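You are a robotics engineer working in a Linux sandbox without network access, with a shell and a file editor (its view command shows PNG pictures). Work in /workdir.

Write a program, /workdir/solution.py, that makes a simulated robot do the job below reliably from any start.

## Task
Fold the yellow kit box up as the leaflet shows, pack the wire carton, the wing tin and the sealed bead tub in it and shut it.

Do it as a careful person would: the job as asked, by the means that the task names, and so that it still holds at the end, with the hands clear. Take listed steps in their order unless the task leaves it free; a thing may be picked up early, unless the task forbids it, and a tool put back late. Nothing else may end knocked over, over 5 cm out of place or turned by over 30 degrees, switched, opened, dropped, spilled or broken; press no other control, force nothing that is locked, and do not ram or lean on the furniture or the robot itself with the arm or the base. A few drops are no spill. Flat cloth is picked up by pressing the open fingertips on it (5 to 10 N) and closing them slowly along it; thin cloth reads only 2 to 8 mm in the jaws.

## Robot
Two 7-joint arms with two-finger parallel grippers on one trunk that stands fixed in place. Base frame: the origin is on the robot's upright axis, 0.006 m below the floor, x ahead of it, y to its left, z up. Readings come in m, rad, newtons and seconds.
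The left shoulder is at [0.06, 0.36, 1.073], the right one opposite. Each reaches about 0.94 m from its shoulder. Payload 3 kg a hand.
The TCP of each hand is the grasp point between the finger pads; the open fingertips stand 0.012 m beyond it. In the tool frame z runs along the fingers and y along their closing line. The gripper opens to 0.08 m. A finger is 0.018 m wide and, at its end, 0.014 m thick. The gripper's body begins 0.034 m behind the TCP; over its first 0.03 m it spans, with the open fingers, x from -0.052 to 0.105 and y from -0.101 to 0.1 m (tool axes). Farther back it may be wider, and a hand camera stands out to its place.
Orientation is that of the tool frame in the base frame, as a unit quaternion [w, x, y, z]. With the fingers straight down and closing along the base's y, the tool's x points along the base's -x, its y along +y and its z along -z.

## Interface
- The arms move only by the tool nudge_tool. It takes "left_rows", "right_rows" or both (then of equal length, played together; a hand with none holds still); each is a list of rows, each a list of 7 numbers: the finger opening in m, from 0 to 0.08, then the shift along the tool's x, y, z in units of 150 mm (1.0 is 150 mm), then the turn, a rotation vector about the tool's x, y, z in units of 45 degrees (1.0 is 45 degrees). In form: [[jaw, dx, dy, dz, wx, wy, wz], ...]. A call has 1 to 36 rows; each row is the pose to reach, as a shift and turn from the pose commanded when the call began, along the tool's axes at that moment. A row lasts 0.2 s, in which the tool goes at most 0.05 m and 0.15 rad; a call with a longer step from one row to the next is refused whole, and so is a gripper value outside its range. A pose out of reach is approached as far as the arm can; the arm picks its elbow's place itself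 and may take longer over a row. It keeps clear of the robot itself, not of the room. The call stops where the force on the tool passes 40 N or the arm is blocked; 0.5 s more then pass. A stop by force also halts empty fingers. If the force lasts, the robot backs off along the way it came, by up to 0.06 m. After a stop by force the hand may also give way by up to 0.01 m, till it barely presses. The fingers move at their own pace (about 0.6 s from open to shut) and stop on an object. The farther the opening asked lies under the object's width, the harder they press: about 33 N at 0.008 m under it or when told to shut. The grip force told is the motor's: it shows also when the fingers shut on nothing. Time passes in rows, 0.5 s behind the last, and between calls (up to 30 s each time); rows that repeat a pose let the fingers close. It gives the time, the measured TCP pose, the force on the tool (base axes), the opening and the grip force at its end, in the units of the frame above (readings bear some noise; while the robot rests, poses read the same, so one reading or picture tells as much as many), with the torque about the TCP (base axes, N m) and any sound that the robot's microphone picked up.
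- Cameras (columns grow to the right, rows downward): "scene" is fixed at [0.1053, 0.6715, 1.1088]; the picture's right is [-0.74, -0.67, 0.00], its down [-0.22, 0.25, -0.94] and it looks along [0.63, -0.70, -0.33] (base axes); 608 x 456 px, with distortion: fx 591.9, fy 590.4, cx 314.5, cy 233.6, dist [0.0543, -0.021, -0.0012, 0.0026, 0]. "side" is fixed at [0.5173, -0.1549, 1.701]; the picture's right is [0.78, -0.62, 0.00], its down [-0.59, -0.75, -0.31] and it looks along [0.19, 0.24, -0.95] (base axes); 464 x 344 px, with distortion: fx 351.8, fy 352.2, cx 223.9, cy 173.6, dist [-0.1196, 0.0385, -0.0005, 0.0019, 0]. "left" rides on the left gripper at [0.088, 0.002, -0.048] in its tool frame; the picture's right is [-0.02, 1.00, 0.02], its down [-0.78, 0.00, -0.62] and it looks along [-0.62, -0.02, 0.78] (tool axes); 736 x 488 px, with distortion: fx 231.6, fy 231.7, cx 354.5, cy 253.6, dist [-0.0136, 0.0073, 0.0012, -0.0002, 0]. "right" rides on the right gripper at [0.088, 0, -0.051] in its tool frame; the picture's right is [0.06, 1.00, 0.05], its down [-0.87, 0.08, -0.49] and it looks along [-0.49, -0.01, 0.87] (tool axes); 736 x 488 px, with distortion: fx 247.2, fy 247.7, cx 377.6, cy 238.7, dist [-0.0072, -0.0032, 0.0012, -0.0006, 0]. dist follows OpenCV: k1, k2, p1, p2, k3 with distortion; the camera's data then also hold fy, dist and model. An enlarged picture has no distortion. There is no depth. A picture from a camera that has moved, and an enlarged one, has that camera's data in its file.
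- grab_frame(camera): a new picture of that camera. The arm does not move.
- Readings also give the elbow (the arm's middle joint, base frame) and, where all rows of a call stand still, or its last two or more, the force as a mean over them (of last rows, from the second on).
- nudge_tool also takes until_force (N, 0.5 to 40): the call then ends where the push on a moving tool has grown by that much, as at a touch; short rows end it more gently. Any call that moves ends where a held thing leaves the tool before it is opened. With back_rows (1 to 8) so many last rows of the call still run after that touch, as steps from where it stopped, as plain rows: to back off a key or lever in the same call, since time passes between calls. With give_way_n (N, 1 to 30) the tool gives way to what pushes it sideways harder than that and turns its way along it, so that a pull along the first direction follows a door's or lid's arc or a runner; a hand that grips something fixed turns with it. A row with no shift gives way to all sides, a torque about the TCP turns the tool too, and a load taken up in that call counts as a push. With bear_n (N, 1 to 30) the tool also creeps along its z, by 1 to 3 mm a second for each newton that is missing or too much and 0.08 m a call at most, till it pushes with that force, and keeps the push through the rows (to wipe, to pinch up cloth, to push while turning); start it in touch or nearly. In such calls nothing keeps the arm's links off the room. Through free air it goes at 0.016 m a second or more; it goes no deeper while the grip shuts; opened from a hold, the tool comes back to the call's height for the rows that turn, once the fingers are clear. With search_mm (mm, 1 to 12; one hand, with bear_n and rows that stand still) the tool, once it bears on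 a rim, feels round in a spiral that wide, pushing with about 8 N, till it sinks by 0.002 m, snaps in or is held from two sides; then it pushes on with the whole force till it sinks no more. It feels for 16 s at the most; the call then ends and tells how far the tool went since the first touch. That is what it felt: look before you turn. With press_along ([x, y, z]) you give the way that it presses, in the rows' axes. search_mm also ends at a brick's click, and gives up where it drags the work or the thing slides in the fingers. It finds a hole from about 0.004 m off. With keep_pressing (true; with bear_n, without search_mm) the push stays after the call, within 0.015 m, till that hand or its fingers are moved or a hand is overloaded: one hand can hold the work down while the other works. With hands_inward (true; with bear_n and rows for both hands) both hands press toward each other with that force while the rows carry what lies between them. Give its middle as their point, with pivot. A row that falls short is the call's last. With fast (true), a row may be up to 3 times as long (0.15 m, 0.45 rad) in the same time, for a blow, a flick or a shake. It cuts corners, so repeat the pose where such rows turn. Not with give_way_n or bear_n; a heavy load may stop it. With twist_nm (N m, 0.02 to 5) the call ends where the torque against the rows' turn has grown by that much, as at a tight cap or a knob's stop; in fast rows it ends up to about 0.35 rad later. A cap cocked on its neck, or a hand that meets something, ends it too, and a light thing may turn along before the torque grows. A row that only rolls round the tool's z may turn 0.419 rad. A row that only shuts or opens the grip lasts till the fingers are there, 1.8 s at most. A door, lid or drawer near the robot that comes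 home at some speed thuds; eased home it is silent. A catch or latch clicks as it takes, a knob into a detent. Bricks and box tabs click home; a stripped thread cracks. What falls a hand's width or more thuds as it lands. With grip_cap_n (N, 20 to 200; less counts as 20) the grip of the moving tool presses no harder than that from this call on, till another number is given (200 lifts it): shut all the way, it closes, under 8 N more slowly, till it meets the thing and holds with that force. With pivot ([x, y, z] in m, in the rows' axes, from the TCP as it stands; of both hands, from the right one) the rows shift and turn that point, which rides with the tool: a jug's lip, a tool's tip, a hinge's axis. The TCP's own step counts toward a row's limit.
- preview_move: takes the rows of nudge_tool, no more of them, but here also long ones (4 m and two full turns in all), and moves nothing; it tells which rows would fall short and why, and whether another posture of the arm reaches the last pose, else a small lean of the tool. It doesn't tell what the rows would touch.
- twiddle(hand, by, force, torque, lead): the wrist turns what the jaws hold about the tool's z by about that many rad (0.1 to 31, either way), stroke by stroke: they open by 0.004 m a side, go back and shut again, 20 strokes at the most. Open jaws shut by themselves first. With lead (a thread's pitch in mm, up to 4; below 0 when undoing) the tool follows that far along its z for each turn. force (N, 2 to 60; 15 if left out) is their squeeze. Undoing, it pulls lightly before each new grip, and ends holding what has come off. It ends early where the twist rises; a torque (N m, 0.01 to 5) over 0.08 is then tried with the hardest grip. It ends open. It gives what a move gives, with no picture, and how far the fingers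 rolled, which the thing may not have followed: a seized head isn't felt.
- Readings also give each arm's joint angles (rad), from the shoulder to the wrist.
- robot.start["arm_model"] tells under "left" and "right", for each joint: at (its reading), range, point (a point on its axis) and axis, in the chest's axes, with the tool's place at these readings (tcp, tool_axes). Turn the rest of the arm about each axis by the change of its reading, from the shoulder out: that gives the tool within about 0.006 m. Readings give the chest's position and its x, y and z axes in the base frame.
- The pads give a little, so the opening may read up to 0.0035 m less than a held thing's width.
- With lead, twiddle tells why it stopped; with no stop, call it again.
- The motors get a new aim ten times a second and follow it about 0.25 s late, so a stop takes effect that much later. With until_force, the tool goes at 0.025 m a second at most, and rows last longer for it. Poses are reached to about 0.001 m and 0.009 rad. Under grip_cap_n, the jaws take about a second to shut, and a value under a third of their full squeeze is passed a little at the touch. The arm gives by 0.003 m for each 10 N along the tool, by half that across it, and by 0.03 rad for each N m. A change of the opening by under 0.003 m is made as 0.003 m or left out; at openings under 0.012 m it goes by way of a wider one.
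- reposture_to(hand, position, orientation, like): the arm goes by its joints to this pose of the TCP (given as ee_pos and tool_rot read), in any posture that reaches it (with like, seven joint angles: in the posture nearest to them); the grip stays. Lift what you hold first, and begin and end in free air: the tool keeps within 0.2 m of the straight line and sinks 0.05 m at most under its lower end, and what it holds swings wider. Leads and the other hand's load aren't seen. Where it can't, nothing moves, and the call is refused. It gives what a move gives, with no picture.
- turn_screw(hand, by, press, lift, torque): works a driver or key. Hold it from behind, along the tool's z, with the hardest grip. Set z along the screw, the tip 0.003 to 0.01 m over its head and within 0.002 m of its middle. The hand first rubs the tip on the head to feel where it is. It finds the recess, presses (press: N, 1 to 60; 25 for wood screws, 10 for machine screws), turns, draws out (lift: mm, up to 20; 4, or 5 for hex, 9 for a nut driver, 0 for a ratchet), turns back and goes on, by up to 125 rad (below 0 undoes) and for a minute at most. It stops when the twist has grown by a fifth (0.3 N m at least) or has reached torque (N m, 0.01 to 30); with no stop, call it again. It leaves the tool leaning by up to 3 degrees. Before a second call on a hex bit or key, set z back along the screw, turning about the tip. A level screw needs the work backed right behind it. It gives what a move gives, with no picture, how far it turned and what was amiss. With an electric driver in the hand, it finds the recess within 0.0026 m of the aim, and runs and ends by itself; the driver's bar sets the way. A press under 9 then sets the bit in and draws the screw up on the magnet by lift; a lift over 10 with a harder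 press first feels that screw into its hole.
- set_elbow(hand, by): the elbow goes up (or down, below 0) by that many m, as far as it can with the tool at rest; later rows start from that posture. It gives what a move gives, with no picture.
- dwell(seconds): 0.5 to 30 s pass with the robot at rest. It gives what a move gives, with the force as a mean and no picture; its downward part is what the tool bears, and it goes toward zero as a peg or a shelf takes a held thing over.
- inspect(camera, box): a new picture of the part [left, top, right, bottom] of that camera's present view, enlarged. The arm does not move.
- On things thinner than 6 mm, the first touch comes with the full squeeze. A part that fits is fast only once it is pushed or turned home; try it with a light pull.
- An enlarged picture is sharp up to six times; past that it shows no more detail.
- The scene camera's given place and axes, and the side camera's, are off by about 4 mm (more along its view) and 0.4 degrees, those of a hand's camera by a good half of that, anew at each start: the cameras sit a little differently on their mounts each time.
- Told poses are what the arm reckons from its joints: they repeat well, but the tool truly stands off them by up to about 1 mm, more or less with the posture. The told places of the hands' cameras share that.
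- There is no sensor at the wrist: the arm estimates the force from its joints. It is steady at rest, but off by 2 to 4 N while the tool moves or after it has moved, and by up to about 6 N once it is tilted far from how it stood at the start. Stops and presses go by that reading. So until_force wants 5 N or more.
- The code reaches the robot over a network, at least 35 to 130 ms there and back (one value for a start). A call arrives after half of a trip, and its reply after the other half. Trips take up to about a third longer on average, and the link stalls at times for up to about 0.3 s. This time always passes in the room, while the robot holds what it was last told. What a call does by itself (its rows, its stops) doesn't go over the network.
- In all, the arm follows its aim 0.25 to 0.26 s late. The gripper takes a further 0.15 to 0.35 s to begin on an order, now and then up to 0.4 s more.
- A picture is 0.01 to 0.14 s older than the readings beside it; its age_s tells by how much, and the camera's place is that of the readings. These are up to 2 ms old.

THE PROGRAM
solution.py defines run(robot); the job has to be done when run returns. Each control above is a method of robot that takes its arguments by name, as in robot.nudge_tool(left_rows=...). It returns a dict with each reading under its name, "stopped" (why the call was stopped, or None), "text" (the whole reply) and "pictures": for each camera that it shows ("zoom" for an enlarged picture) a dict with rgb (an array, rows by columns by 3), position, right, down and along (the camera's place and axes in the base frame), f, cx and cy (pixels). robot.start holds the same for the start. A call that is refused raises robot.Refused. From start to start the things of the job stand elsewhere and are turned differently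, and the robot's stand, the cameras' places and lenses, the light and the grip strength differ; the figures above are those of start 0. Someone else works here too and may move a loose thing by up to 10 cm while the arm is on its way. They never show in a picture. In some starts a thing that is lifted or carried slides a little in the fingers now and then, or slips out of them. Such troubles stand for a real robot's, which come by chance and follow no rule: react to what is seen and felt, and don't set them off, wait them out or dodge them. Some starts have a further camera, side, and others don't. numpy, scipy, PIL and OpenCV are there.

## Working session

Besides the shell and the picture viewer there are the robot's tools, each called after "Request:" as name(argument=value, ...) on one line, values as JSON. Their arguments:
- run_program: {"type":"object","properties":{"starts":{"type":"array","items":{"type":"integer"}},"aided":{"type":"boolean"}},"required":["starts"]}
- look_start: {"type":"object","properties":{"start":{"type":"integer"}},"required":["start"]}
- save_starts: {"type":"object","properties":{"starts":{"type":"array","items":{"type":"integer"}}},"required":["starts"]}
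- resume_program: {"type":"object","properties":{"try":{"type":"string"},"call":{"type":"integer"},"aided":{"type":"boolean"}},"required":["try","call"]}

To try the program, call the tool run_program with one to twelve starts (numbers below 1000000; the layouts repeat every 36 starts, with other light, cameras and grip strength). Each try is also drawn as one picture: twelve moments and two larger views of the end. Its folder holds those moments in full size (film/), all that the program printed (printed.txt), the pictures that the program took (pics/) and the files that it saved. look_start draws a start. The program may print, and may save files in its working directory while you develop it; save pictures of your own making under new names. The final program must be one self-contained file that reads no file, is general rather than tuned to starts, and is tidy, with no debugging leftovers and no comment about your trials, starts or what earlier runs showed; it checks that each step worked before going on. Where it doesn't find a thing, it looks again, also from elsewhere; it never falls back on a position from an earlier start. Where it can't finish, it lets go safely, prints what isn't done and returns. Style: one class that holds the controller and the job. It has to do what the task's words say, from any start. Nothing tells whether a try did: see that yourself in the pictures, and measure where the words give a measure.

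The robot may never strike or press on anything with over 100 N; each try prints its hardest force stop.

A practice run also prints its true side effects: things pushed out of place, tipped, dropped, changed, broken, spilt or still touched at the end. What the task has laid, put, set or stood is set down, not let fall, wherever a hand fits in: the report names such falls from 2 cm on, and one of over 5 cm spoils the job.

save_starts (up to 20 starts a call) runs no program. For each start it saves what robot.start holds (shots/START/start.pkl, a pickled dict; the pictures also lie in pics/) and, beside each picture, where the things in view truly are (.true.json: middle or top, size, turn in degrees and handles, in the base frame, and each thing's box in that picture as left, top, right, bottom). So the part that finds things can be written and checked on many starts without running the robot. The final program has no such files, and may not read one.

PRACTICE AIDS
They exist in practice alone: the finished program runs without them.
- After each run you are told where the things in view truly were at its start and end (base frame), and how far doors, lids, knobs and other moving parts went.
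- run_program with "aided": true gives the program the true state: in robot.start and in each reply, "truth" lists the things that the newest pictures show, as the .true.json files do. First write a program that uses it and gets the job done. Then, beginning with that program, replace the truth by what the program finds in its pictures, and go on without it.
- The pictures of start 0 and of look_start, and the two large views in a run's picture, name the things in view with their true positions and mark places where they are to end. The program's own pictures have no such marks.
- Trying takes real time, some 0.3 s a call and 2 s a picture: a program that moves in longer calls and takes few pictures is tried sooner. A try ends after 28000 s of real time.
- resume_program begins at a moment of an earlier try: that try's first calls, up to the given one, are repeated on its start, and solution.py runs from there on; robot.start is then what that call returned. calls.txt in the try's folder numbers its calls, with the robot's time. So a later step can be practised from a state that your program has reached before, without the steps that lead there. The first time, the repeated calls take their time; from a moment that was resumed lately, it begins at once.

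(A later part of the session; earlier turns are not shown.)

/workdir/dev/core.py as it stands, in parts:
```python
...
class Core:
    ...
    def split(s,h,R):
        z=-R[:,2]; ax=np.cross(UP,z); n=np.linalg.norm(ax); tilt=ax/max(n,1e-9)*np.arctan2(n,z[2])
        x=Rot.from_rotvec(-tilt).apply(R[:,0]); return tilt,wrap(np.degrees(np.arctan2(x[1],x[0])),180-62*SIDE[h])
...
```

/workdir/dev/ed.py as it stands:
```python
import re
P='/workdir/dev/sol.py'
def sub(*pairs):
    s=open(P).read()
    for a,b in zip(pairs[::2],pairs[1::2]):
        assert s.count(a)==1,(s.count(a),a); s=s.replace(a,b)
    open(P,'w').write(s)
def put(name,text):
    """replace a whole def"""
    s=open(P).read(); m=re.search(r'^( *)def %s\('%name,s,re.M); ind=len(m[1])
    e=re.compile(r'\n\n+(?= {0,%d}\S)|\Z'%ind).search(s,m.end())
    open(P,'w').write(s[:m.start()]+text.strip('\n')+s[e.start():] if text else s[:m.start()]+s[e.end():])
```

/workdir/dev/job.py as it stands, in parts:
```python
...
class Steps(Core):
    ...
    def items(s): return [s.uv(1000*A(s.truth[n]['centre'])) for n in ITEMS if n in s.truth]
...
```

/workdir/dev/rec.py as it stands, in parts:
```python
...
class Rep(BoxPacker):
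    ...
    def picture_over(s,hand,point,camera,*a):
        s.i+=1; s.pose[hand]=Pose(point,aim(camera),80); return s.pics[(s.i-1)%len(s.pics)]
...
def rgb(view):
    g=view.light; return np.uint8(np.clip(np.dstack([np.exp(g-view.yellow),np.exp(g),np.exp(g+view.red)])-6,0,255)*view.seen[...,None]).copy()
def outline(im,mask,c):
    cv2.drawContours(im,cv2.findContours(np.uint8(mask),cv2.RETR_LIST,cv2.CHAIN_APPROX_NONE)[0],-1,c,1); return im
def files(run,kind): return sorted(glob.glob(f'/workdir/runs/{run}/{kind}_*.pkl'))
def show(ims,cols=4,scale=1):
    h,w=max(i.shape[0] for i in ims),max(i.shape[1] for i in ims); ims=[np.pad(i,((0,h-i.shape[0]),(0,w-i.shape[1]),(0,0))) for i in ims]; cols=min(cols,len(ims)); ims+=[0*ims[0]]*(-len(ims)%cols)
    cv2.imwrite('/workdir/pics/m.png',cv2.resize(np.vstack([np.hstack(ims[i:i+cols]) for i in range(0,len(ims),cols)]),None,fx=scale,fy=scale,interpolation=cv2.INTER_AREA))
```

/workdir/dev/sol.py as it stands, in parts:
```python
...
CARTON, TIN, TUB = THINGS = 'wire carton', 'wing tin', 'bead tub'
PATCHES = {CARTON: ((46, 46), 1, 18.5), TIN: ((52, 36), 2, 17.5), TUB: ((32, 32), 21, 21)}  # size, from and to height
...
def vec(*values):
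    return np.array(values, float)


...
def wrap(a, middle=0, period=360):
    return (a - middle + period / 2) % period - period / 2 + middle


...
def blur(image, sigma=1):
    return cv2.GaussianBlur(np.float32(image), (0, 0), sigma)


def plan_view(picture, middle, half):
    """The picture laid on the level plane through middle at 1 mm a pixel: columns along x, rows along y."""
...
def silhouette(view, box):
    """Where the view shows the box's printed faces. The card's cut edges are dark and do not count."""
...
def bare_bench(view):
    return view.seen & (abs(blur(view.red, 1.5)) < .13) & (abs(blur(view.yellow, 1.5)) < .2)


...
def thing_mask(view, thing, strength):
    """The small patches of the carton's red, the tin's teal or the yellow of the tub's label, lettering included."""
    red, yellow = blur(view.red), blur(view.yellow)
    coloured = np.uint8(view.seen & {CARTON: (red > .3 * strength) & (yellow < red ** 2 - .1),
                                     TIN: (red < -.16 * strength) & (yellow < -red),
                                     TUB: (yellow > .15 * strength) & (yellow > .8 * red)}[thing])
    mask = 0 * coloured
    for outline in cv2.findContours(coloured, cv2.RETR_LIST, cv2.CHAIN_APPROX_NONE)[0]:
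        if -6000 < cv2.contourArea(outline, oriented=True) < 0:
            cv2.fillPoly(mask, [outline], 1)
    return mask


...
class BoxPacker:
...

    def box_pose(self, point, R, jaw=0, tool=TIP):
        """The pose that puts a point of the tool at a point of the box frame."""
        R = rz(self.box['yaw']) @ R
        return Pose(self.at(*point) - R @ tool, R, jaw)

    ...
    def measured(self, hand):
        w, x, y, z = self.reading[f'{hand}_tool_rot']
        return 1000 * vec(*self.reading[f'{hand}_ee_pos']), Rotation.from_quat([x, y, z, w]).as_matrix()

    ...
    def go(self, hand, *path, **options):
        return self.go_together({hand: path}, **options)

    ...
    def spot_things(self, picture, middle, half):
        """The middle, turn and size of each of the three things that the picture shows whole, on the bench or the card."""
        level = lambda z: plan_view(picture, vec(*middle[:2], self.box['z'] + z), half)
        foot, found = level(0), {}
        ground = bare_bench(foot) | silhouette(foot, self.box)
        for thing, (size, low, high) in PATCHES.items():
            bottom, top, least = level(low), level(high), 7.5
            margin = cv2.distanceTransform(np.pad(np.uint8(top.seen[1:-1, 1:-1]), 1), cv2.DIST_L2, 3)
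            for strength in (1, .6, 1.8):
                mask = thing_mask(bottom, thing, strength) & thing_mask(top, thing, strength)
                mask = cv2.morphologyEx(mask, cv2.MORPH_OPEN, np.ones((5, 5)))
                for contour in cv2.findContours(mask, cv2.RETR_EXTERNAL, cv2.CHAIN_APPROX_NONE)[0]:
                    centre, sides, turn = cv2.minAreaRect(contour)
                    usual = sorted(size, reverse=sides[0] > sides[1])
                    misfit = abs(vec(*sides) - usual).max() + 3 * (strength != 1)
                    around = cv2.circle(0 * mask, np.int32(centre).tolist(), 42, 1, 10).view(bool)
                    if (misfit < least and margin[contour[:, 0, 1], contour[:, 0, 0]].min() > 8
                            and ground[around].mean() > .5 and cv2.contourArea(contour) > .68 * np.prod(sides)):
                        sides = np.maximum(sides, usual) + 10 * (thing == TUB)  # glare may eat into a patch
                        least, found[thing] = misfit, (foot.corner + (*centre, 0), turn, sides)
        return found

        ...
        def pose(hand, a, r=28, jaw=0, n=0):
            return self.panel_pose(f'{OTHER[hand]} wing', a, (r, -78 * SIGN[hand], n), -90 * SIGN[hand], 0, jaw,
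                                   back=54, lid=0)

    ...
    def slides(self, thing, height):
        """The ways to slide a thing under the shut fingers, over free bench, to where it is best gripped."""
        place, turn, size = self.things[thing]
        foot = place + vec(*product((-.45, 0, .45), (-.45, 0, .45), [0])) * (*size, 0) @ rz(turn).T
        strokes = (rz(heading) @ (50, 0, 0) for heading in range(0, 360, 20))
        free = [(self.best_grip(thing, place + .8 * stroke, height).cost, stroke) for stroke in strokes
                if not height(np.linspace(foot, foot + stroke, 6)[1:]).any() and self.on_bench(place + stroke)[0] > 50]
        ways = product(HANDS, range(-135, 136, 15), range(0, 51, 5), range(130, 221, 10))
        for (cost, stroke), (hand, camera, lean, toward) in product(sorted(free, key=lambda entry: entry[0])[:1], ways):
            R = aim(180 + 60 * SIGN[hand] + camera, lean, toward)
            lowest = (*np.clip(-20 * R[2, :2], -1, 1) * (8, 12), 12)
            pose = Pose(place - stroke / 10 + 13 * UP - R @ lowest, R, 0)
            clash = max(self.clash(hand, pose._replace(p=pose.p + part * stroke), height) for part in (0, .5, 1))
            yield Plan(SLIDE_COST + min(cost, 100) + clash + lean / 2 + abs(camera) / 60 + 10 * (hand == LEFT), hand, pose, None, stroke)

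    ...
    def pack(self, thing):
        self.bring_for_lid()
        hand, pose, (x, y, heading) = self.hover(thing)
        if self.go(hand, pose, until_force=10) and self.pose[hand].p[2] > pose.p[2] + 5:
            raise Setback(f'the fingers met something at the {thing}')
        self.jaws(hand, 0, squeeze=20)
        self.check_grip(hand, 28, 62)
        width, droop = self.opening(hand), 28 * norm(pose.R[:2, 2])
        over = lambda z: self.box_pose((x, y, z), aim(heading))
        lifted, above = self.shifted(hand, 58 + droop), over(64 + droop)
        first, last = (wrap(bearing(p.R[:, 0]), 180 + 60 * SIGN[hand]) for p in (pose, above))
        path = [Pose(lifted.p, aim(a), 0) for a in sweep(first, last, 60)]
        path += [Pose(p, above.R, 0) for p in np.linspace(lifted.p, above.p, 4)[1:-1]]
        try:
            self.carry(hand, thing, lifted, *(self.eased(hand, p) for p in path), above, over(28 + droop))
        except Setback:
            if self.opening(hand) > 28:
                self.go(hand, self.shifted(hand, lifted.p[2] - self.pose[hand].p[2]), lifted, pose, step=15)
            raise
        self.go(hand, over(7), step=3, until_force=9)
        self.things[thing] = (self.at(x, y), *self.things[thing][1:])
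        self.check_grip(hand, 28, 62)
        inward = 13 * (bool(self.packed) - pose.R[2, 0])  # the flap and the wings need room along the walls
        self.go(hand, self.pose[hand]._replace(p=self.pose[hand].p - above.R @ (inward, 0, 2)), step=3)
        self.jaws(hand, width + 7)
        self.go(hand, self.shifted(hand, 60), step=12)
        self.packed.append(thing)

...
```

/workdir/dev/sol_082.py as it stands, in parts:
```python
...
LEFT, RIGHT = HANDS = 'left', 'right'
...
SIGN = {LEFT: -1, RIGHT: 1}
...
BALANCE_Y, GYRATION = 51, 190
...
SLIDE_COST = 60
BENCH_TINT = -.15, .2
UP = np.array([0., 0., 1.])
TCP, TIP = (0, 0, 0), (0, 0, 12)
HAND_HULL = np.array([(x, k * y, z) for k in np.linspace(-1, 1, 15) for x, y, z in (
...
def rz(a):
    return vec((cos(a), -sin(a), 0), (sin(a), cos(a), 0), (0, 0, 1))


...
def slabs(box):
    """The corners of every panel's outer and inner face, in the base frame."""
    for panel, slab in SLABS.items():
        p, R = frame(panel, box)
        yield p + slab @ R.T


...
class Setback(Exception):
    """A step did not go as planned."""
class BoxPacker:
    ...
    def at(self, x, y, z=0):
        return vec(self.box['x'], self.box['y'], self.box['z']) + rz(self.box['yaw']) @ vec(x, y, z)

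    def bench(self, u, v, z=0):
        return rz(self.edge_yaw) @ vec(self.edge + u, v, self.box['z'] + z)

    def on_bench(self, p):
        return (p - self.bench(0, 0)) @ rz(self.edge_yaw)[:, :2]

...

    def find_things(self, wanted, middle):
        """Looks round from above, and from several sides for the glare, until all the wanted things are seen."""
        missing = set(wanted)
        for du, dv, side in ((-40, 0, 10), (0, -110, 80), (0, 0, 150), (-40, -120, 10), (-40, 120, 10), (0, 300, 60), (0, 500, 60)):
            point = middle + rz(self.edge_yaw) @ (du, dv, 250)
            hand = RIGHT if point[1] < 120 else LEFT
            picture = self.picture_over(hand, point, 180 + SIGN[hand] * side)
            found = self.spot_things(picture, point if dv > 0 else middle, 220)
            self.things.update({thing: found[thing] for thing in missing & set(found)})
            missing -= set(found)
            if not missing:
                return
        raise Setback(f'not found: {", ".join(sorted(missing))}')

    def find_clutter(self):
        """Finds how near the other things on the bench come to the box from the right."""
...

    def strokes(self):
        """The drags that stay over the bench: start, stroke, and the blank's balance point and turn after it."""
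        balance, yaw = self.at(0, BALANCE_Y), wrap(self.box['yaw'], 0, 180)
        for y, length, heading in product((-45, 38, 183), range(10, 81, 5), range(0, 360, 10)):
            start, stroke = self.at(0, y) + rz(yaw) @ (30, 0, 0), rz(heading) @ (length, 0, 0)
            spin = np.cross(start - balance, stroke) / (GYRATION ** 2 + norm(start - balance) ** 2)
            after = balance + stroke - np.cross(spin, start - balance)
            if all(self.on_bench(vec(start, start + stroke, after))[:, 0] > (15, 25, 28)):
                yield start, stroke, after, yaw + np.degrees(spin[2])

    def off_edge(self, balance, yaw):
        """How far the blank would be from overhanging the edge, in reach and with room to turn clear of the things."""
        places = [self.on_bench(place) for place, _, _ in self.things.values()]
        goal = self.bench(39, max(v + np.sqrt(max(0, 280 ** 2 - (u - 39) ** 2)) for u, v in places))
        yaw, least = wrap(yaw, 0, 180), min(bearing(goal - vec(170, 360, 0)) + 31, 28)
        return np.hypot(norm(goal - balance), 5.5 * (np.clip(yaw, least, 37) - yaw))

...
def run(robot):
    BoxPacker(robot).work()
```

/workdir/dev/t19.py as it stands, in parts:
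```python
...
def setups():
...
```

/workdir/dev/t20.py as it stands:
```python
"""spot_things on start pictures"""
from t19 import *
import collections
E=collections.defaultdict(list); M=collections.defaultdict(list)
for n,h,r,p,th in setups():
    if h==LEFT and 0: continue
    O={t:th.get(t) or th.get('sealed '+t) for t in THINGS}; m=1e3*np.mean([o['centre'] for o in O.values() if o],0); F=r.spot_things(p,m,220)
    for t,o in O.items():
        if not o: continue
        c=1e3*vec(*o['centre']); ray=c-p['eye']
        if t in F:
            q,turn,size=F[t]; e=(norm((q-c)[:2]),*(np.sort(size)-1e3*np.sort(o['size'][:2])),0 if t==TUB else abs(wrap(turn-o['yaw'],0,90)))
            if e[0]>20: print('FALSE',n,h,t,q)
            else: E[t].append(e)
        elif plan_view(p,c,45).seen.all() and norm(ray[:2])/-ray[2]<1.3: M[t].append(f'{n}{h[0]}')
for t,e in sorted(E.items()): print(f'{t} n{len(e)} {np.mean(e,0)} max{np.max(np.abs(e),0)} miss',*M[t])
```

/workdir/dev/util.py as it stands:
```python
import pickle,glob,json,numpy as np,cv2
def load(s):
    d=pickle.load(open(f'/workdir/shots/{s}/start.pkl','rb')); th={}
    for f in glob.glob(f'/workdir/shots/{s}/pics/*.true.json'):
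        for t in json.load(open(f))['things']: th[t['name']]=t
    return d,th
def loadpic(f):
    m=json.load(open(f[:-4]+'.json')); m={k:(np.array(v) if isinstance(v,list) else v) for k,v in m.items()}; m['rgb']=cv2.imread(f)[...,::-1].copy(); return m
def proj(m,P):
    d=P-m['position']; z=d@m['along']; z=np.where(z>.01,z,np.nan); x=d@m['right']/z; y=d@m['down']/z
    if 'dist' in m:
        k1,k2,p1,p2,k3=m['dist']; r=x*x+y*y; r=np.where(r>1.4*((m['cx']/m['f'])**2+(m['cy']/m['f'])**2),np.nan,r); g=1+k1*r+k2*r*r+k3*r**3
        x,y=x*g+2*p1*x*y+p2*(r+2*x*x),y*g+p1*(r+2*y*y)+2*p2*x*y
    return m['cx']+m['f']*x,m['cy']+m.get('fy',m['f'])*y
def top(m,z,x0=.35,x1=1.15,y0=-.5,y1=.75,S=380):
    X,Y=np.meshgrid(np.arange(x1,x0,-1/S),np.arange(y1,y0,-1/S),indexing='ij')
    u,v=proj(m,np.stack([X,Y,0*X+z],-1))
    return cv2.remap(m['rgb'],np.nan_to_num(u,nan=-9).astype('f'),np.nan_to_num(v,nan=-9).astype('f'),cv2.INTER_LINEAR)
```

```bash
cd /workdir/dev && python3 - <<'EOF'
from ed import *
sub('''        self.go(hand, self.pose[hand]._replace(p=self.pose[hand].p - above.R @ (inward, 0, 2)), step=3)
''','''        hop = self.measured(hand)[0] - vec((0, 0, 5), (inward, 0, 5), (inward, 0, 5), (inward, 0, 0)) @ above.R.T
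        self.go(hand, *(above._replace(p=p) for p in hop), step=3)
''')
EOF
cat > v3.py <<'EOF'
from rec import *
ims=[]
for a in sys.argv[1:]:
    run,n,t,*st=a.split(':'); thing=[x for x in THINGS if x.endswith(t)][0]
    r=Rep(f'/workdir/runs/{run}/spot_{int(n):03d}.pkl'); middle,half=r.d['args']
    size,low,high=PATCHES[thing]
    level=lambda z: plan_view(r.pics[-1], vec(*middle[:2], r.box['z'] + z), half)
    top=level(high); foot=level(0); ground = bare_bench(foot) | silhouette(foot, r.box)
    for strength in (.6,1.8,1):
      mask=cv2.morphologyEx(thing_mask(level(low), thing, strength) & thing_mask(top, thing, strength), cv2.MORPH_OPEN, np.ones((5, 5)))
      for c in cv2.findContours(mask, cv2.RETR_EXTERNAL, cv2.CHAIN_APPROX_NONE)[0]:
        centre,sides,turn=cv2.minAreaRect(c); around = cv2.circle(0 * mask, np.int32(centre).tolist(), 42, 1, 10).view(bool)
        inside=cv2.fillPoly(0*mask,[c],1).view(bool)
        if abs(np.sort(sides)-np.sort(size)).max()<14: print(a,strength,(foot.corner[:2]+centre).round(),vec(*sides),ground[around].mean().round(2),round(cv2.contourArea(c)/np.prod(sides),2),np.median(top.red[inside]).round(2),np.median(top.yellow[inside]).round(2))
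    ims+=[outline(rgb(top),mask,(0,255,0))]
show(ims,3,1)
EOF
python3 v3.py 083_start54:{29,56,59,86,89,95}:tin
```

```text
083_start54:29:tin 0.6 [ 548. -237.] [53. 38.] 0.65 0.95 0.2 -0.11
083_start54:56:tin 1.8 [ 585. -448.] [39.5 31.1] 0.8 0.71 -0.3 -0.53
083_start54:59:tin 0.6 [ 541. -238.] [36.5 56.1] 0.6 0.69 -0.36 -0.07
083_start54:59:tin 1.8 [ 586. -460.] [35.1 51.8] 0.91 0.77 -0.31 -0.56
083_start54:59:tin 1 [ 541. -238.] [35.3 53.5] 0.6 0.62 -0.37 -0.07
083_start54:89:tin 0.6 [ 527. -276.] [35.2 51. ] 0.79 0.61 -0.37 -0.07
083_start54:89:tin 1 [ 527. -276.] [33.7 48.6] 0.78 0.56 -0.38 -0.07
083_start54:95:tin 0.6 [ 528. -275.] [36.  52.3] 0.87 0.94 -0.23 -0.08
083_start54:95:tin 1.8 [ 591. -471.] [37.9 44.9] 0.65 0.36 -0.31 -0.54
083_start54:95:tin 1 [ 527. -275.] [35.4 51.5] 0.87 0.94 -0.23 -0.08
```

View /workdir/pics/m.png

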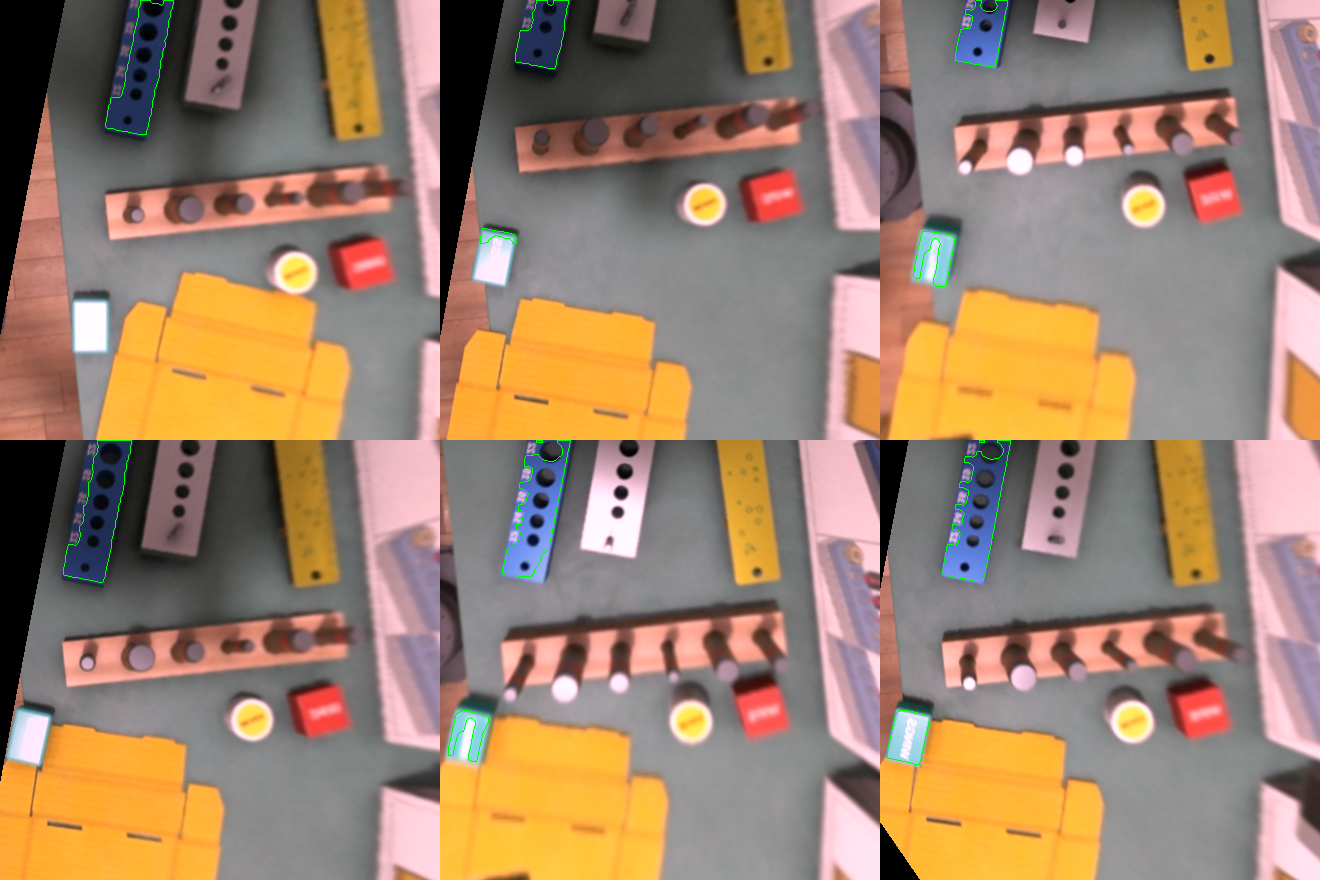

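```bash
cd /workdir/dev && cat rec.py | head -60; cat t19.py; cat mock.py | head -90; nproc; ls ../runs/0[678]*/spot_*.pkl | wc -l
```

```text
import sys,pickle,glob; sys.path.insert(0,'/workdir/dev')
import sol
from sol import *
np.set_printoptions(precision=1,suppress=True,linewidth=200)
class Rep(BoxPacker):
    def __init__(s,f,which='before'):
        s.d=d=pickle.load(open(f,'rb')); vars(s).update(d[which]); s.pose={h:Pose(*p) for h,p in zip(HANDS,d[which]['pose'])}
        s.tint=getattr(s,'tint',{h:vec(*BENCH_TINT) for h in HANDS}); s.pics=[{'tint':BENCH_TINT,**p,'rgb':cv2.imdecode(p['png'],1)} for p in d['shots']]; s.i=0; s.last_seen=getattr(s,'last_seen',dict(s.box)); s.true=d['true']; s.items=d['items']
    def picture_over(s,hand,point,camera,*a):
        s.i+=1; s.pose[hand]=Pose(point,aim(camera),80); return s.pics[(s.i-1)%len(s.pics)]
    def truth(s): return {**s.box,**{k:v for k,v in s.true.items() if k not in('z','tilt')}}
def rgb(view):
    g=view.light; return np.uint8(np.clip(np.dstack([np.exp(g-view.yellow),np.exp(g),np.exp(g+view.red)])-6,0,255)*view.seen[...,None]).copy()
def outline(im,mask,c):
    cv2.drawContours(im,cv2.findContours(np.uint8(mask),cv2.RETR_LIST,cv2.CHAIN_APPROX_NONE)[0],-1,c,1); return im
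def files(run,kind): return sorted(glob.glob(f'/workdir/runs/{run}/{kind}_*.pkl'))
def show(ims,cols=4,scale=1):
    h,w=max(i.shape[0] for i in ims),max(i.shape[1] for i in ims); ims=[np.pad(i,((0,h-i.shape[0]),(0,w-i.shape[1]),(0,0))) for i in ims]; cols=min(cols,len(ims)); ims+=[0*ims[0]]*(-len(ims)%cols)
    cv2.imwrite('/workdir/pics/m.png',cv2.resize(np.vstack([np.hstack(ims[i:i+cols]) for i in range(0,len(ims),cols)]),None,fx=scale,fy=scale,interpolation=cv2.INTER_AREA))
"""colours of things in the start pictures of the hand cameras, relative to the bench"""
from rec import *
import os
from util import load
class S(BoxPacker):
    def __init__(s): s.box=dict.fromkeys([*PANELS,'x','y','z','yaw'],0.)
def setups():
  for n in sorted(map(int,os.listdir('/workdir/shots'))):
    d,th=load(n); b=th['yellow kit box']; r=S(); r.box.update(x=1e3*b['centre'][0],y=1e3*b['centre'][1],z=1e3*b['foot_top_z'][0],yaw=b['yaw'])
    for h in HANDS:
        p=d['pictures'][h]; p={**p,'eye':1e3*vec(*p['position']),'tint':(0,0)}
        v=plan_view(p,r.at(0,51),400); around=v.seen&(abs(cv2.distanceTransform(1-silhouette(v,r.box),cv2.DIST_L2,3)-25)<15)
        if around.sum()<8000: continue
        around&=v.red<np.percentile(v.red[around],60); p['tint']=float(np.median(v.red[around])),float(np.median(v.yellow[around]))
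        yield n,h,r,p,th
if __name__=='__main__':
  im=np.full((900,1000,3),255,np.uint8); xy=lambda r,y:(int(400+r*250),int(680-y*250)); T=[]
  for n,h,r,p,th in setups():
    T.append(p['tint'])
    for name,c,rad in(('wire carton',(0,0,255),18),('wing tin',(160,160,0),15),('sealed bead tub',(0,180,0),12),('punch stand',(20,70,120),20),('yellow kit box',(0,200,255),40)):
        o=th.get(name)
        if not o: continue
        v=plan_view(p,1e3*vec(*o['centre'][:2],o['foot_top_z'][1]),rad)
        ray=(1e3*vec(*o['centre'])-p['eye']); 
        if v.seen.all() and ray[0]/-ray[2]<1.25: cv2.circle(im,xy(np.median(v.red),np.median(v.yellow)),3,c,-1)
  for k in np.arange(-1.5,2.6,.5):
    cv2.line(im,xy(k,-1),xy(k,3),(220,)*3 if k else (0,0,0)); cv2.line(im,xy(-2,k),xy(3,k),(220,)*3 if k else (0,0,0))
  for f,c in((lambda r:.7*r-.2,(255,0,255)),(lambda r:r*r-.1,(255,0,0)),(lambda r:.8*r,(0,180,0))): cv2.polylines(im,[np.int32([xy(r,f(r)) for r in np.arange(.3,2.4,.05)])],0,c)
  cv2.imwrite('/workdir/pics/m.png',im); np.set_printoptions(precision=2); print(np.percentile(T,(0,5,50,95,100),0).T)
import re,os,sys,pickle,glob,json; sys.path.insert(0,'/workdir/dev')
import kin
from sol import *
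from util import load
L=pickle.load(open('/workdir/dev/lay.pkl','rb'))
class Rob:
    Refused=KeyError
    def __init__(s): s.start=load(16)[0]
class M(BoxPacker):
    def setup(s,n):
        l=L[n]; b=l['th']['yellow kit box']; s.edge=l['U']-5; s.edge_yaw=l['a']; s.box.update(x=b['centre'][0]*1e3,y=b['centre'][1]*1e3,z=l['z'],yaw=b['yaw'])
        for t,k in zip(THINGS,('wire carton','wing tin','sealed bead tub')):
            o=l['th'][k]; s.things[t]=(vec(*(1e3*vec(*o['centre'][:2])),l['z']),o['yaw'],1e3*vec(*o['size'][:2]))
        s.q={h:vec(*s.reading[h+'_joint angles']) for h in HANDS}; s.bad={}; s.cur=''; s.t=0; s.obs={str(t['centre']):t for f in glob.glob(f'/workdir/shots/{n}/pics/*.true.json') for t in json.load(open(f))['things'] if 'kit box' not in t['name']}.values()
    def survey(s): pass
    def flag(s,k,v):
        f=sys._getframe(1)
        while f.f_code.co_name in('go','go_together','call','chk','move','grip','jaws','release','crease','<lambda>'): f=f.f_back
        k=f'{f.f_code.co_name}:{k}'; s.bad[k]=max(s.bad.get(k,-1e9),round(float(v)))
    def chk(s,h,pose):
        a=kin.ARM[h]; q,e=a.ik(s.q[h],pose.p,pose.R)
        if abs(q-s.q[h])[4]>.5: s.flag(h[0]+'spin',10*abs(q-s.q[h])[4])
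        if abs(q[5])<.08: s.flag(h[0]+'sing',-100*abs(q[5]))
        s.q[h]=q
        if e>4e-3: s.flag(h[0]+'FAIL',e*300)
        o=s.overreach(h,pose)
        if o>6: s.flag(h[0]+'far',o)
        m=np.minimum(q-a.lo,a.hi-q)
        if m.min()<.1: s.flag(h[0]+'lim%d'%(m.argmin()+1),10-m.min()*100)
        if abs(q[2])>1.2: s.flag(h[0]+'q3',abs(q[2])*10)
        X=pose.p+kin.SKIN@pose.R.T
        if X[:,2].min()<s.box['z']+75:
            for o in s.obs:
                if o['name'].replace('sealed ','') in (*s.packed,s.cur): continue
                g=norm(np.maximum(abs((X-1e3*vec(*o['centre']))@rz(o['yaw']))-500*vec(*o['size']),0),axis=1).min()
                if g<10: s.flag(h[0]+o['name'][-4:],-g)
        w=a.fk(q)[2][5]
        if w[0]<215 and abs(w[1])<250: s.flag(h[0]+'near',290-w[0])
    def call(s,c,**k):
        if c=='reposture_to':
            h=k['hand']; s.q[h]=vec(*k['like']); w,x,y,z=k['orientation']; s.old[h]=Pose(1e3*vec(*k['position']),Rotation.from_quat([x,y,z,w]).as_matrix(),0); s.chk(h,s.old[h]); s.t+=3
        if c=='dwell': s.t+=k['seconds']
        if c=='nudge_tool':
            base=dict(s.old); hs=[h for h in HANDS if h+'_rows' in k]; s.t+=.8+.2*len(k[hs[0]+'_rows'])
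            for i in range(len(k[hs[0]+'_rows'])):
                for h in hs:
                    r=vec(*k[h+'_rows'][i]); p,R,_=base[h]; s.old[h]=Pose(p+R@r[1:4]*150,R@Rotation.from_rotvec(r[4:]*np.pi/4).as_matrix(),0); s.chk(h,s.old[h])
                if norm(s.old[LEFT].p-s.old[RIGHT].p)<330:
                    g=kin.clear(s.old[LEFT][:2],s.old[RIGHT][:2])
                    if g<int(os.environ.get('GAP',8)): s.flag('gap',-g)
        return dict(stopped=None,text='')
    def go_together(s,p,step=30,**k):
        return super().go_together(p,step,**k)
    def in_bench(s,pose):
        d=super().in_bench(pose)
        if d>0: s.flag('BENCH',d)
        return 0
    def check_grip(s,*a): pass
    def opening(s,h): return 45
    def spot_things(s,*a): return s.things
    def picture(s,h): return dict(tint=(0,0),rgb=np.full((100,100,3),100),eye=vec(650,0,3000),right=[1,0,0],down=[0,-1,0],along=[0,0,-1],f=50,cx=50,cy=50)
    def look(s,*f,**k):
        middle=s.at(0,40); camera=np.clip(wrap(s.box['yaw'],25,180),*CAM)
        for turn in(0,180): s.picture_over(LEFT,middle+(280 if s.box['back']>20 else 210)*UP,camera+turn)
    def drag_to_edge(s):
        places=[s.on_bench(p) for p,_,_ in s.things.values()]
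        goal=s.bench(39,max(v+np.sqrt(max(0,280**2-(u-39)**2)) for u,v in places)); y=wrap(s.box['yaw'],0,180)
        s.box['yaw']+=np.clip(y,min(bearing(goal-vec(170,360,0))+35,32),35)-y; s.box['x'],s.box['y'],_=goal-rz(s.box['yaw'])@(0,51,0)
    def find_clutter(s): s.clutter=20+max(s.on_bench(1e3*vec(*o['centre']))[1] for o in s.obs if 'round' in o['name'])
    def find_things(s,*a): pass
    def choose_grip(s,t,p):
        r=super().choose_grip(t,p); s.picks+=' %s%.0f'%(r[0][0],np.degrees(np.arccos(min(1,-r[1].R[2,2])))); return r
    def lock_front(s): super().lock_front(); s.clicks=2
    def attempt(s,name,act,p,d): s.cur=name[9:]; act(); s.look()
import sol; sol.bare_bench=lambda v:v.seen
CAM=(-15,65)
def one(n):
    m=M(Rob()); m.setup(n); m.old=dict(m.pose); m.picks=''; m.work()
    return f"[{n}] "+' '.join(f'{k}={v}' for k,v in m.bad.items() if re.search(os.environ.get('G',''),k))
if __name__=='__main__':
    from multiprocessing import Pool
    for r in Pool(2).map(one,[int(a) for a in sys.argv[1:]] or range(20)): print(r.replace('raise_','').replace('fold_',''),end=' ')
2
487
```

```bash
cd /workdir/dev && cat > t31.py <<'EOF'
"""all recorded spots: misses and false finds"""
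from rec import *
import collections,os
from multiprocessing import Pool
HALF=int(os.environ.get('HALF',220))
def one(f):
    r=Rep(f); m,half=r.d['args']; half=HALF if half>150 else half; F=r.spot_things(r.pics[-1],m,half); out=[]
    for t in THINGS:
        o=r.items.get(t) or r.items.get('sealed '+t)
        if not o or t in r.packed: continue
        c=1e3*vec(*o['centre']); name=f[14:-13].replace('start','')+':'+f[-7:-4]
        if t in F:
            p,turn,size=F[t]; e=(norm((p-c)[:2]),*(np.sort(size)-1e3*np.sort(o['size'][:2])),0 if t==TUB else abs(wrap(turn-o['yaw'],0,90)))
            v=plan_view(r.pics[-1],vec(*p[:2],r.box['z']+17),20); k=v.red<-.16
            out.append((t,'ERR' if e[0]>6 or e[3]>5 else 'ok',name,e,(np.median(v.red[k]),np.median(v.yellow[k])) if t==TIN and k.sum()>200 else None))
        elif abs((c-m)[:2]).max()<(200 if half>150 else 15) and plan_view(r.pics[-1],c,40).seen.all(): out.append((t,'miss',name,None,None))
    return out
if __name__=='__main__':
    R=sum(Pool(2).map(one,[f for run in sys.argv[1:] for f in files(run,'spot')]),[])
    for t in THINGS:
        E=[x[3] for x in R if x[0]==t and x[1]=='ok']; M=[x[2] for x in R if x[0]==t and x[1]=='miss']
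        print(t,len(E),np.mean(E,0),'miss',len(M),*M[:int(os.environ.get('M',0))]); print('   ERR',*[f'{x[2]}={x[3][0]:.0f}/{x[3][3]:.0f}' for x in R if x[0]==t and x[1]=='ERR'])
    C=np.array([x[4] for x in R if x[4] and x[1]=='ok']); np.set_printoptions(precision=2); print(np.percentile(np.c_[C,C[:,1]-C[:,0]],(0,2,50,98,100),0).T)
EOF
time python3 t31.py '0[678]*'; python3 t20.py
cat > t32.py <<'EOF'
from t19 import *
for name in('guide plate','cutter die','wing tin'):
  C=[]
  for n,h,r,p,th in setups():
    o=th.get(name)
    if not o: continue
    v=plan_view(p,1e3*vec(*o['centre']),25); k=v.seen&(blur(v.red)<-.16)
    if k.sum()>500: C.append((np.median(v.red[k]),np.median(v.yellow[k]),np.median((v.yellow-v.red)[k])))
  np.set_printoptions(precision=2); print(name,len(C)); C and print(np.percentile(C,(0,5,50,95,100),0).T)
EOF
python3 t32.py
```

```text
wire carton 282 [1.5 1.6 2.2 0.5] miss 14
   ERR
wing tin 267 [1.5 0.3 0.3 0.6] miss 22
   ERR 080_144:400=8/1 083_54:059=226/0
bead tub 221 [1.7 0.8 1.1 0. ] miss 44
   ERR 083_50:432=14/0
[[-0.87 -0.69 -0.43 -0.24 -0.22]
 [-0.25 -0.24 -0.08  0.12  0.14]
 [ 0.07  0.12  0.33  0.76  0.83]]
bead tub n112 [4.2 0.5 0.8 0. ] max[11.2  3.   5.   0. ] miss 76r 119r
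wing tin n114 [4.1 0.6 0.4 0.7] max[12.6  4.2  5.2  6.6] miss 126l
wire carton n117 [4.2 1.  1.8 0.6] max[12.5  4.6  6.3  3. ] miss 8r 112l
guide plate 46
[[-0.51 -0.44 -0.29 -0.19 -0.18]
 [-0.74 -0.69 -0.6  -0.45 -0.41]
 [-0.55 -0.44 -0.28 -0.13 -0.07]]
cutter die 0
wing tin 119
[[-0.84 -0.73 -0.51 -0.36 -0.34]
 [-0.26 -0.2  -0.07  0.03  0.09]
 [ 0.12  0.21  0.43  0.71  0.86]]
real	0m18.825s
user	0m33.220s
sys	0m3.228s
```

```bash
cd /workdir/dev && python3 - <<'EOF'
from ed import *
sub("(red < -.16 * strength) & (yellow < -red),","(red < -.16 * strength) & (abs(yellow) < -red),")
EOF
python3 t31.py '0[678]*' | head -6; python3 t20.py
python3 - <<'EOF'
from ed import *
sub("and ground[around].mean() > .5 and cv2.contourArea(contour) > .68 * np.prod(sides)):","and ground[around].mean() > .5 and cv2.contourArea(cv2.convexHull(contour)) > .72 * np.prod(sides)):")
EOF
HALF=260 M=50 python3 t31.py '0[678]*' | head -6; python3 t20.py; python3 v3.py 080_start144:400:tin 083_start50:432:tub 083_start54:56:tin
```

```text
wire carton 282 [1.5 1.6 2.2 0.5] miss 14
   ERR
wing tin 266 [1.5 0.3 0.3 0.6] miss 24
   ERR 080_144:400=8/1
bead tub 221 [1.7 0.8 1.1 0. ] miss 44
   ERR 083_50:432=14/0
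bead tub n112 [4.2 0.5 0.8 0. ] max[11.2  3.   5.   0. ] miss 76r 119r
wing tin n113 [4.  0.5 0.4 0.7] max[12.6  4.2  5.2  6.6] miss 112r 126l
wire carton n117 [4.2 1.  1.8 0.6] max[12.5  4.6  6.3  3. ] miss 8r 112l
wire carton 297 [1.5 1.6 2.2 0.5] miss 10 061_6:371 061_6:374 069_14:343 069_19:336 073_17:459 075_42:029 075_42:070 083_54:089 083_54:123 083_54:157
   ERR
wing tin 281 [1.5 0.2 0.2 0.6] miss 14 061_1:443 061_1:458 061_3:317 061_8:345 066_7:029 066_7:342 066_7:406 067_5:316 069_18:343 069_18:358 075_44:367 083_54:092 083_54:126 083_54:160
   ERR 066_5:028=5/14 080_144:400=8/1
bead tub 230 [1.7 0.8 1.1 0. ] miss 43 061_1:402 061_16:336 061_2:028 061_2:327 061_3:029 061_3:320 061_3:350 061_3:392 066_10:336 066_11:390 066_7:339 066_9:359 066_9:387 066_9:415 067_11:359 067_13:328 067_4:325 067_9:359 069_14:028 069_14:394 069_15:029 069_15:333 069_17:342 069_18:393 069_19:029 069_19:333 075_37:147 075_37:429 075_39:029 075_39:048 075_39:051 075_39:076 075_39:079 075_39:104 075_39:390 075_39:438 075_51:029 075_51:059 075_52:056 083_49:028 083_54:092 083_54:126 083_54:160
   ERR 083_50:432=14/0
bead tub n112 [4.2 0.5 0.8 0. ] max[11.2  3.   5.   0. ] miss 76r 119r
wing tin n117 [4.1 0.5 0.2 0.7] max[12.6  4.2  4.   6.6] miss 126l
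wire carton n117 [4.2 1.  1.8 0.6] max[12.5  4.6  6.3  3. ] miss 8r 112l
080_start144:400:tin 0.6 [840. -83.] [48.7 34.4] 1.0 0.9 -0.3 -0.14
080_start144:400:tin 1 [840. -83.] [47.4 32.8] 1.0 0.9 -0.31 -0.14
083_start50:432:tub 0.6 [605. -78.] [31. 32.] 1.0 0.8 0.34 0.96
083_start50:432:tub 1.8 [605. -78.] [31. 31.] 1.0 0.8 0.35 0.96
083_start50:432:tub 1 [605. -78.] [31. 32.] 1.0 0.8 0.34 0.96
```

View /workdir/pics/m.png

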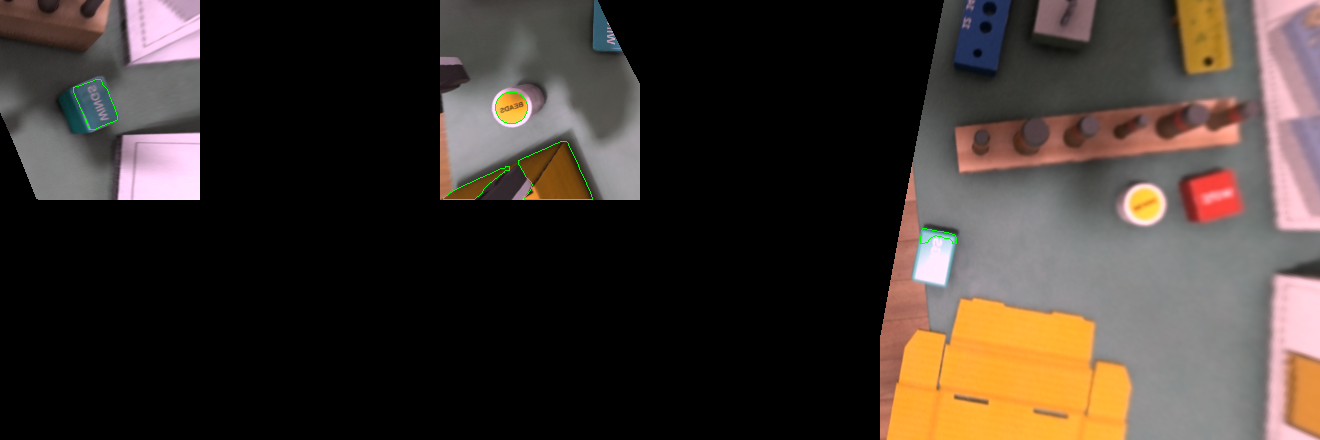

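```bash
cd /workdir; sed -n '/pack the bead/,/pack the wing/p' runs/083_start50/log.txt | cut -c1-150; dev/I 083_start50 tub; dev/I 080_start144 tin; sed -n '/pack the wire/,/pack the wing/p' runs/083_start48/log.txt | cut -c1-150; sed -n '/pack the wing/,/pack the bead/p' runs/083_start48/log.txt | cut -c1-150; dev/I 083_start48 tin
```

```text
== 404 t=855 pack the bead tub
 420 look 613,71,66 err -1.6 1.3 0.0
 424 spot tin [1.  0.2] -2 [-1. -1.] tub [2.  0.7] 17 [2. 2.]
 432 spot tub [13.  -3.8] 17 [2. 2.]
 436 spot tin [1.  0.2] -2 [-1. -1.] tub [1.  1.2] 16 [2. 2.]
 444 spot tub [-1.5  0.2] 16 [2. 2.]
 465 look 614,71,66 err -0.6 1.3 0.0 ba=38/39
== 465 t=949 pack the wing tin
019 [0.632, -0.086, 0.75] 163.0 0
432 [0.592, -0.074, 0.75] 163.0 0
436 [0.566, -0.066, 0.75] 164.0 0
465 [0.642, 0.085, 0.753] -160.0 0
481 [0.641, 0.026, 0.753] -160.0 0
514 [0.646, 0.037, 0.753] -159.0 0
564 [0.662, 0.053, 0.753] -161.0 0
580 [0.643, 0.054, 0.753] -160.0 0
624 [0.648, 0.049, 0.753] -164.0 0
007 [0.847, -0.086, 0.755] -113.0 0
421 [0.614, 0.05, 0.758] -24.0 0
442 [0.606, -0.033, 0.758] -24.0 0
486 [0.624, -0.021, 0.758] -20.0 0
502 [0.619, 0.036, 0.758] -20.0 0
546 [0.619, 0.036, 0.758] -24.0 0
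== 315 t=673 pack the wire carton
 331 look 646,22,66 err -0.4 -0.1 0.0
 335 spot carton [1.4 0.8] -1 [2. 3.] tin [1.  0.9] -1 [-1.  2.] tub [1.5 0.9] -44 [0. 1.]
 343 spot carton [-1.3 -1.2] -1 [1. 1.]
 364 look 646,21,66 err 1.1 -0.6 0.0 ba=38/39
== 364 t=751 pack the wing tin
== 364 t=751 pack the wing tin
 368 spot tin [1.1 0.8] -1 [-1.  1.] tub [1.3 0.3] -44 [1. 1.]
 376 spot tin [-0.4 -0.1] 0 [-1.  0.]
 SETBACK 378 ['pack:907', 'check_grip:367'] the right hand has no proper grip: its jaws are 0.0 mm apart
 390 look 646,22,66 err 1.1 -0.1 0.0 ba=38/39
 394 spot tin [0.8 0.4] 1 [-1.  1.] tub [0.6 0.8] -44 [1. 2.]
 402 spot tin [-0.5  0.9] 0 [-0. -1.] tub [0.8 1.4] -44 [1. 1.]
 424 look 647,21,66 err 0.6 -1.1 -0.2 ba=38/39
== 424 t=847 pack the bead tub
006 [0.695, -0.225, 0.75] 57.0 0
390 [0.775, -0.254, 0.75] 57.0 0
424 [0.67, 0.04, 0.753] 156.0 0
506 [0.684, 0.041, 0.753] 152.0 0
522 [0.67, 0.024, 0.753] 154.0 0
566 [0.675, 0.022, 0.753] 150.0 0
```

```bash
cd /workdir/dev && python3 - <<'EOF'
from ed import *
put('find_things','''    def find_things(self, wanted, middle):
        """Looks for things near where they were, from several sides for the glare, then farther along the bench."""
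        missing = set(wanted)
        for du, dv, side in VANTAGES:
            point, afar = middle + rz(self.edge_yaw) @ (du, dv, 250), dv > 0
            hand = RIGHT if point[1] < 120 else LEFT
            picture = self.picture_over(hand, point, 180 + SIGN[hand] * side)
            for thing, sighting in self.spot_things(picture, point if afar else middle, 260).items():
                if thing in missing and (afar or norm(sighting[0] - self.things.get(thing, sighting)[0]) < 150):
                    self.things[thing] = sighting
                    missing.remove(thing)
            if not missing:
                return
        raise Setback(f'not found: {", ".join(sorted(missing))}')
''')
sub("BENCH_TINT = -.15, .2\n","BENCH_TINT = -.15, .2\nVANTAGES = (-40, 0, 10), (0, -110, 80), (0, 0, 150), (-40, -120, 10), (-40, 120, 10), (0, 300, 60), (0, 500, 60)\n")
put('strokes','''    def strokes(self):
        """The drags that stay on the bench and push no thing: start, stroke, and the balance point and turn after."""
        balance, yaw = self.at(0, BALANCE_Y), wrap(self.box['yaw'], 0, 180)
        places = vec(*(place for place, _, _ in self.things.values()))
        outline = cv2.convexHull(np.float32([corner[:2] for slab in slabs(self.box) for corner in slab[0]]))
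        crowding = lambda shift: sum(max(-32, cv2.pointPolygonTest(outline, p[:2], True)) for p in places - shift)
        for y, length, heading in product((-45, 38, 183), range(10, 81, 5), range(0, 360, 10)):
            start, stroke = self.at(0, y) + rz(yaw) @ (30, 0, 0), rz(heading) @ (length, 0, 0)
            spin = np.cross(start - balance, stroke) / (GYRATION ** 2 + norm(start - balance) ** 2)
            after, shift = balance + stroke + np.cross(spin, balance - start), stroke + np.cross(spin, places - start)
            if (all(self.on_bench(vec(start, start + stroke, after))[:, 0] > (15, 25, 28))
                    and max(crowding(shift / 4), crowding(shift)) <= crowding(0)):
                yield start, stroke, after, yaw + np.degrees(spin[2])
''')
EOF
cat > t33.py <<'EOF'
"""drag planner: strokes needed and nearest approach to things, old vs new"""
from rec import *
import sol_082,os
from multiprocessing import Pool
def one(run):
    f=sorted(glob.glob(run+'/state_*.pkl'),key=lambda x:int(x.split('_')[-1][:-4]))
    if not f: return ''
    d=pickle.load(open(f[0],'rb')); out=[]
    if 'side' not in d['name']: return ''
    for cls in (sol_082.BoxPacker,BoxPacker):
        s=cls.__new__(cls); vars(s).update(pickle.loads(pickle.dumps(d))); near=[]
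        def gap():
            g=[]
            for t,(p,a,z) in s.things.items():
                P=[p+rz(b)@(z[0]/2,0,0) for b in range(0,360,30)] if t==TUB else p+vec(*product((-.5,0,.5),(-.5,0,.5),[0]))*(*z,0)@rz(a).T
                g+=[-cv2.pointPolygonTest(cv2.convexHull(np.float32(sl[0,:,:2].copy())),q[:2],True) for sl in slabs(s.box) for q in P]
            return min(g)
        g0=gap()
        for n in range(13):
            if s.off_edge(s.at(0,51),s.box['yaw'])<11: break
            _,_,after,yaw=min(s.strokes(),key=lambda o:s.off_edge(*o[2:])); b=s.at(0,51); y0=s.box['yaw']; dy=yaw-wrap(y0,0,180)
            for k in(.2,.4,.6,1):
                s.box['yaw']=y0+k*dy; s.box['x'],s.box['y'],_=b+k*(after-b)-rz(s.box['yaw'])@(0,51,0); near.append(gap())
        out.append(f'{n}'+(f'({g0:.0f}>{min(near):.0f})' if near and min(near)<min(g0,10) else ''))
    return run.split('start')[-1]+':'+'/'.join(out)
print(*filter(None,Pool(2).map(one,sorted(glob.glob('/workdir/runs/0[678]*')))))
EOF
time python3 t33.py
```

```text
1:5/5 16:3/3 2:2/2 3:1/1 6:4/4 8:3/3 10:2/2 11:2/2 4:2/2 5:1/1 7:3/3 9:2/2 11:2/2 12:1/1 13:3/3 4:2/2 5:1/1 9:2/2 12:1/1 14:3/3 15:2/2 17:3/3 18:2(4>-6)/2(4>-6) 19:2/2 37:6/6 39:1/1 42:4/4 44:3/3 51:2/2 52:2/2 144:1/1 146:2/2 148:2/2 149:1/1 151:3/3 153:2/2 51:2/2 52:2/2 46:2/2 47:2/2 48:1/1 49:3/3 50:3/3 53:3/3 54:2(2>-8)/2(2>-8) 55:2/2
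real	0m27.397s
user	0m51.761s
sys	0m0.083s
```

```bash
cd /workdir/dev && python3 - <<'EOF'
from ed import *
sub("""        places = vec(*(place for place, _, _ in self.things.values()))
        outline""","""        feet = np.concatenate([self.foot(thing) for thing in THINGS])
        outline""",
"sum(max(-32, cv2.pointPolygonTest(outline, p[:2], True)) for p in places - shift)","max(-5, *(cv2.pointPolygonTest(outline, p[:2], True) for p in feet - shift))",
"np.cross(spin, places - start)","np.cross(spin, feet - start)",
"and max(crowding(shift / 4), crowding(shift)) <= crowding(0)):","and max(crowding(part * shift) for part in (.15, .3, .6, 1)) < crowding(0) + 1):",
"""        place, turn, size = self.things[thing]
        foot = place + vec(*product((-.45, 0, .45), (-.45, 0, .45), [0])) * (*size, 0) @ rz(turn).T
""","""        place, foot = self.things[thing][0], self.foot(thing)
""",
"""    def box_pose(self""",'''    def foot(self, thing):
        """Nine points of the bench under a thing."""
        place, turn, size = self.things[thing]
        return place + vec(*product((-.45, 0, .45), (-.45, 0, .45), [0])) * (*size, 0) @ rz(turn).T

    def box_pose(self''')
EOF
time python3 t33.py
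```

```text
1:5/5 16:3/3 2:2/2 3:1/1 6:4/4 8:3/3 10:2/2 11:2/2 4:2/2 5:1/1 7:3/3 9:2/2 11:2/2 12:1/1 13:3/3 4:2/2 5:1/1 9:2/2 12:1/1 14:3/3 15:2/2 17:3/3 18:2(4>-6)/2(4>-0) 19:2/2 37:6/6 39:1/1 42:4/4 44:3/3 51:2/2 52:2/2 144:1/1 146:2/2 148:2/2 149:1/1 151:3/3 153:2/2 51:2/2 52:2/2 46:2/2 47:2/2 48:1/1 49:3/3 50:3/3 53:3/3 54:2(2>-8)/2(2>-0) 55:2/2
real	0m36.099s
user	1m7.421s
sys	0m0.071s
```

```bash
cd /workdir; cp dev/sol.py dev/sol_084.py; dev/B; python3 -c "import ast;ast.parse(open('solution.py').read())"; cd dev; python3 mock.py 3 18 2>&1 | tail -5
```

```text
[3] ears:lsing=-1 ears:rsing=-3 pack:runch=0 swing_lid:runch=-10 [18] ears:lsing=0 ears:rsing=0 pack:runch=-6 
```

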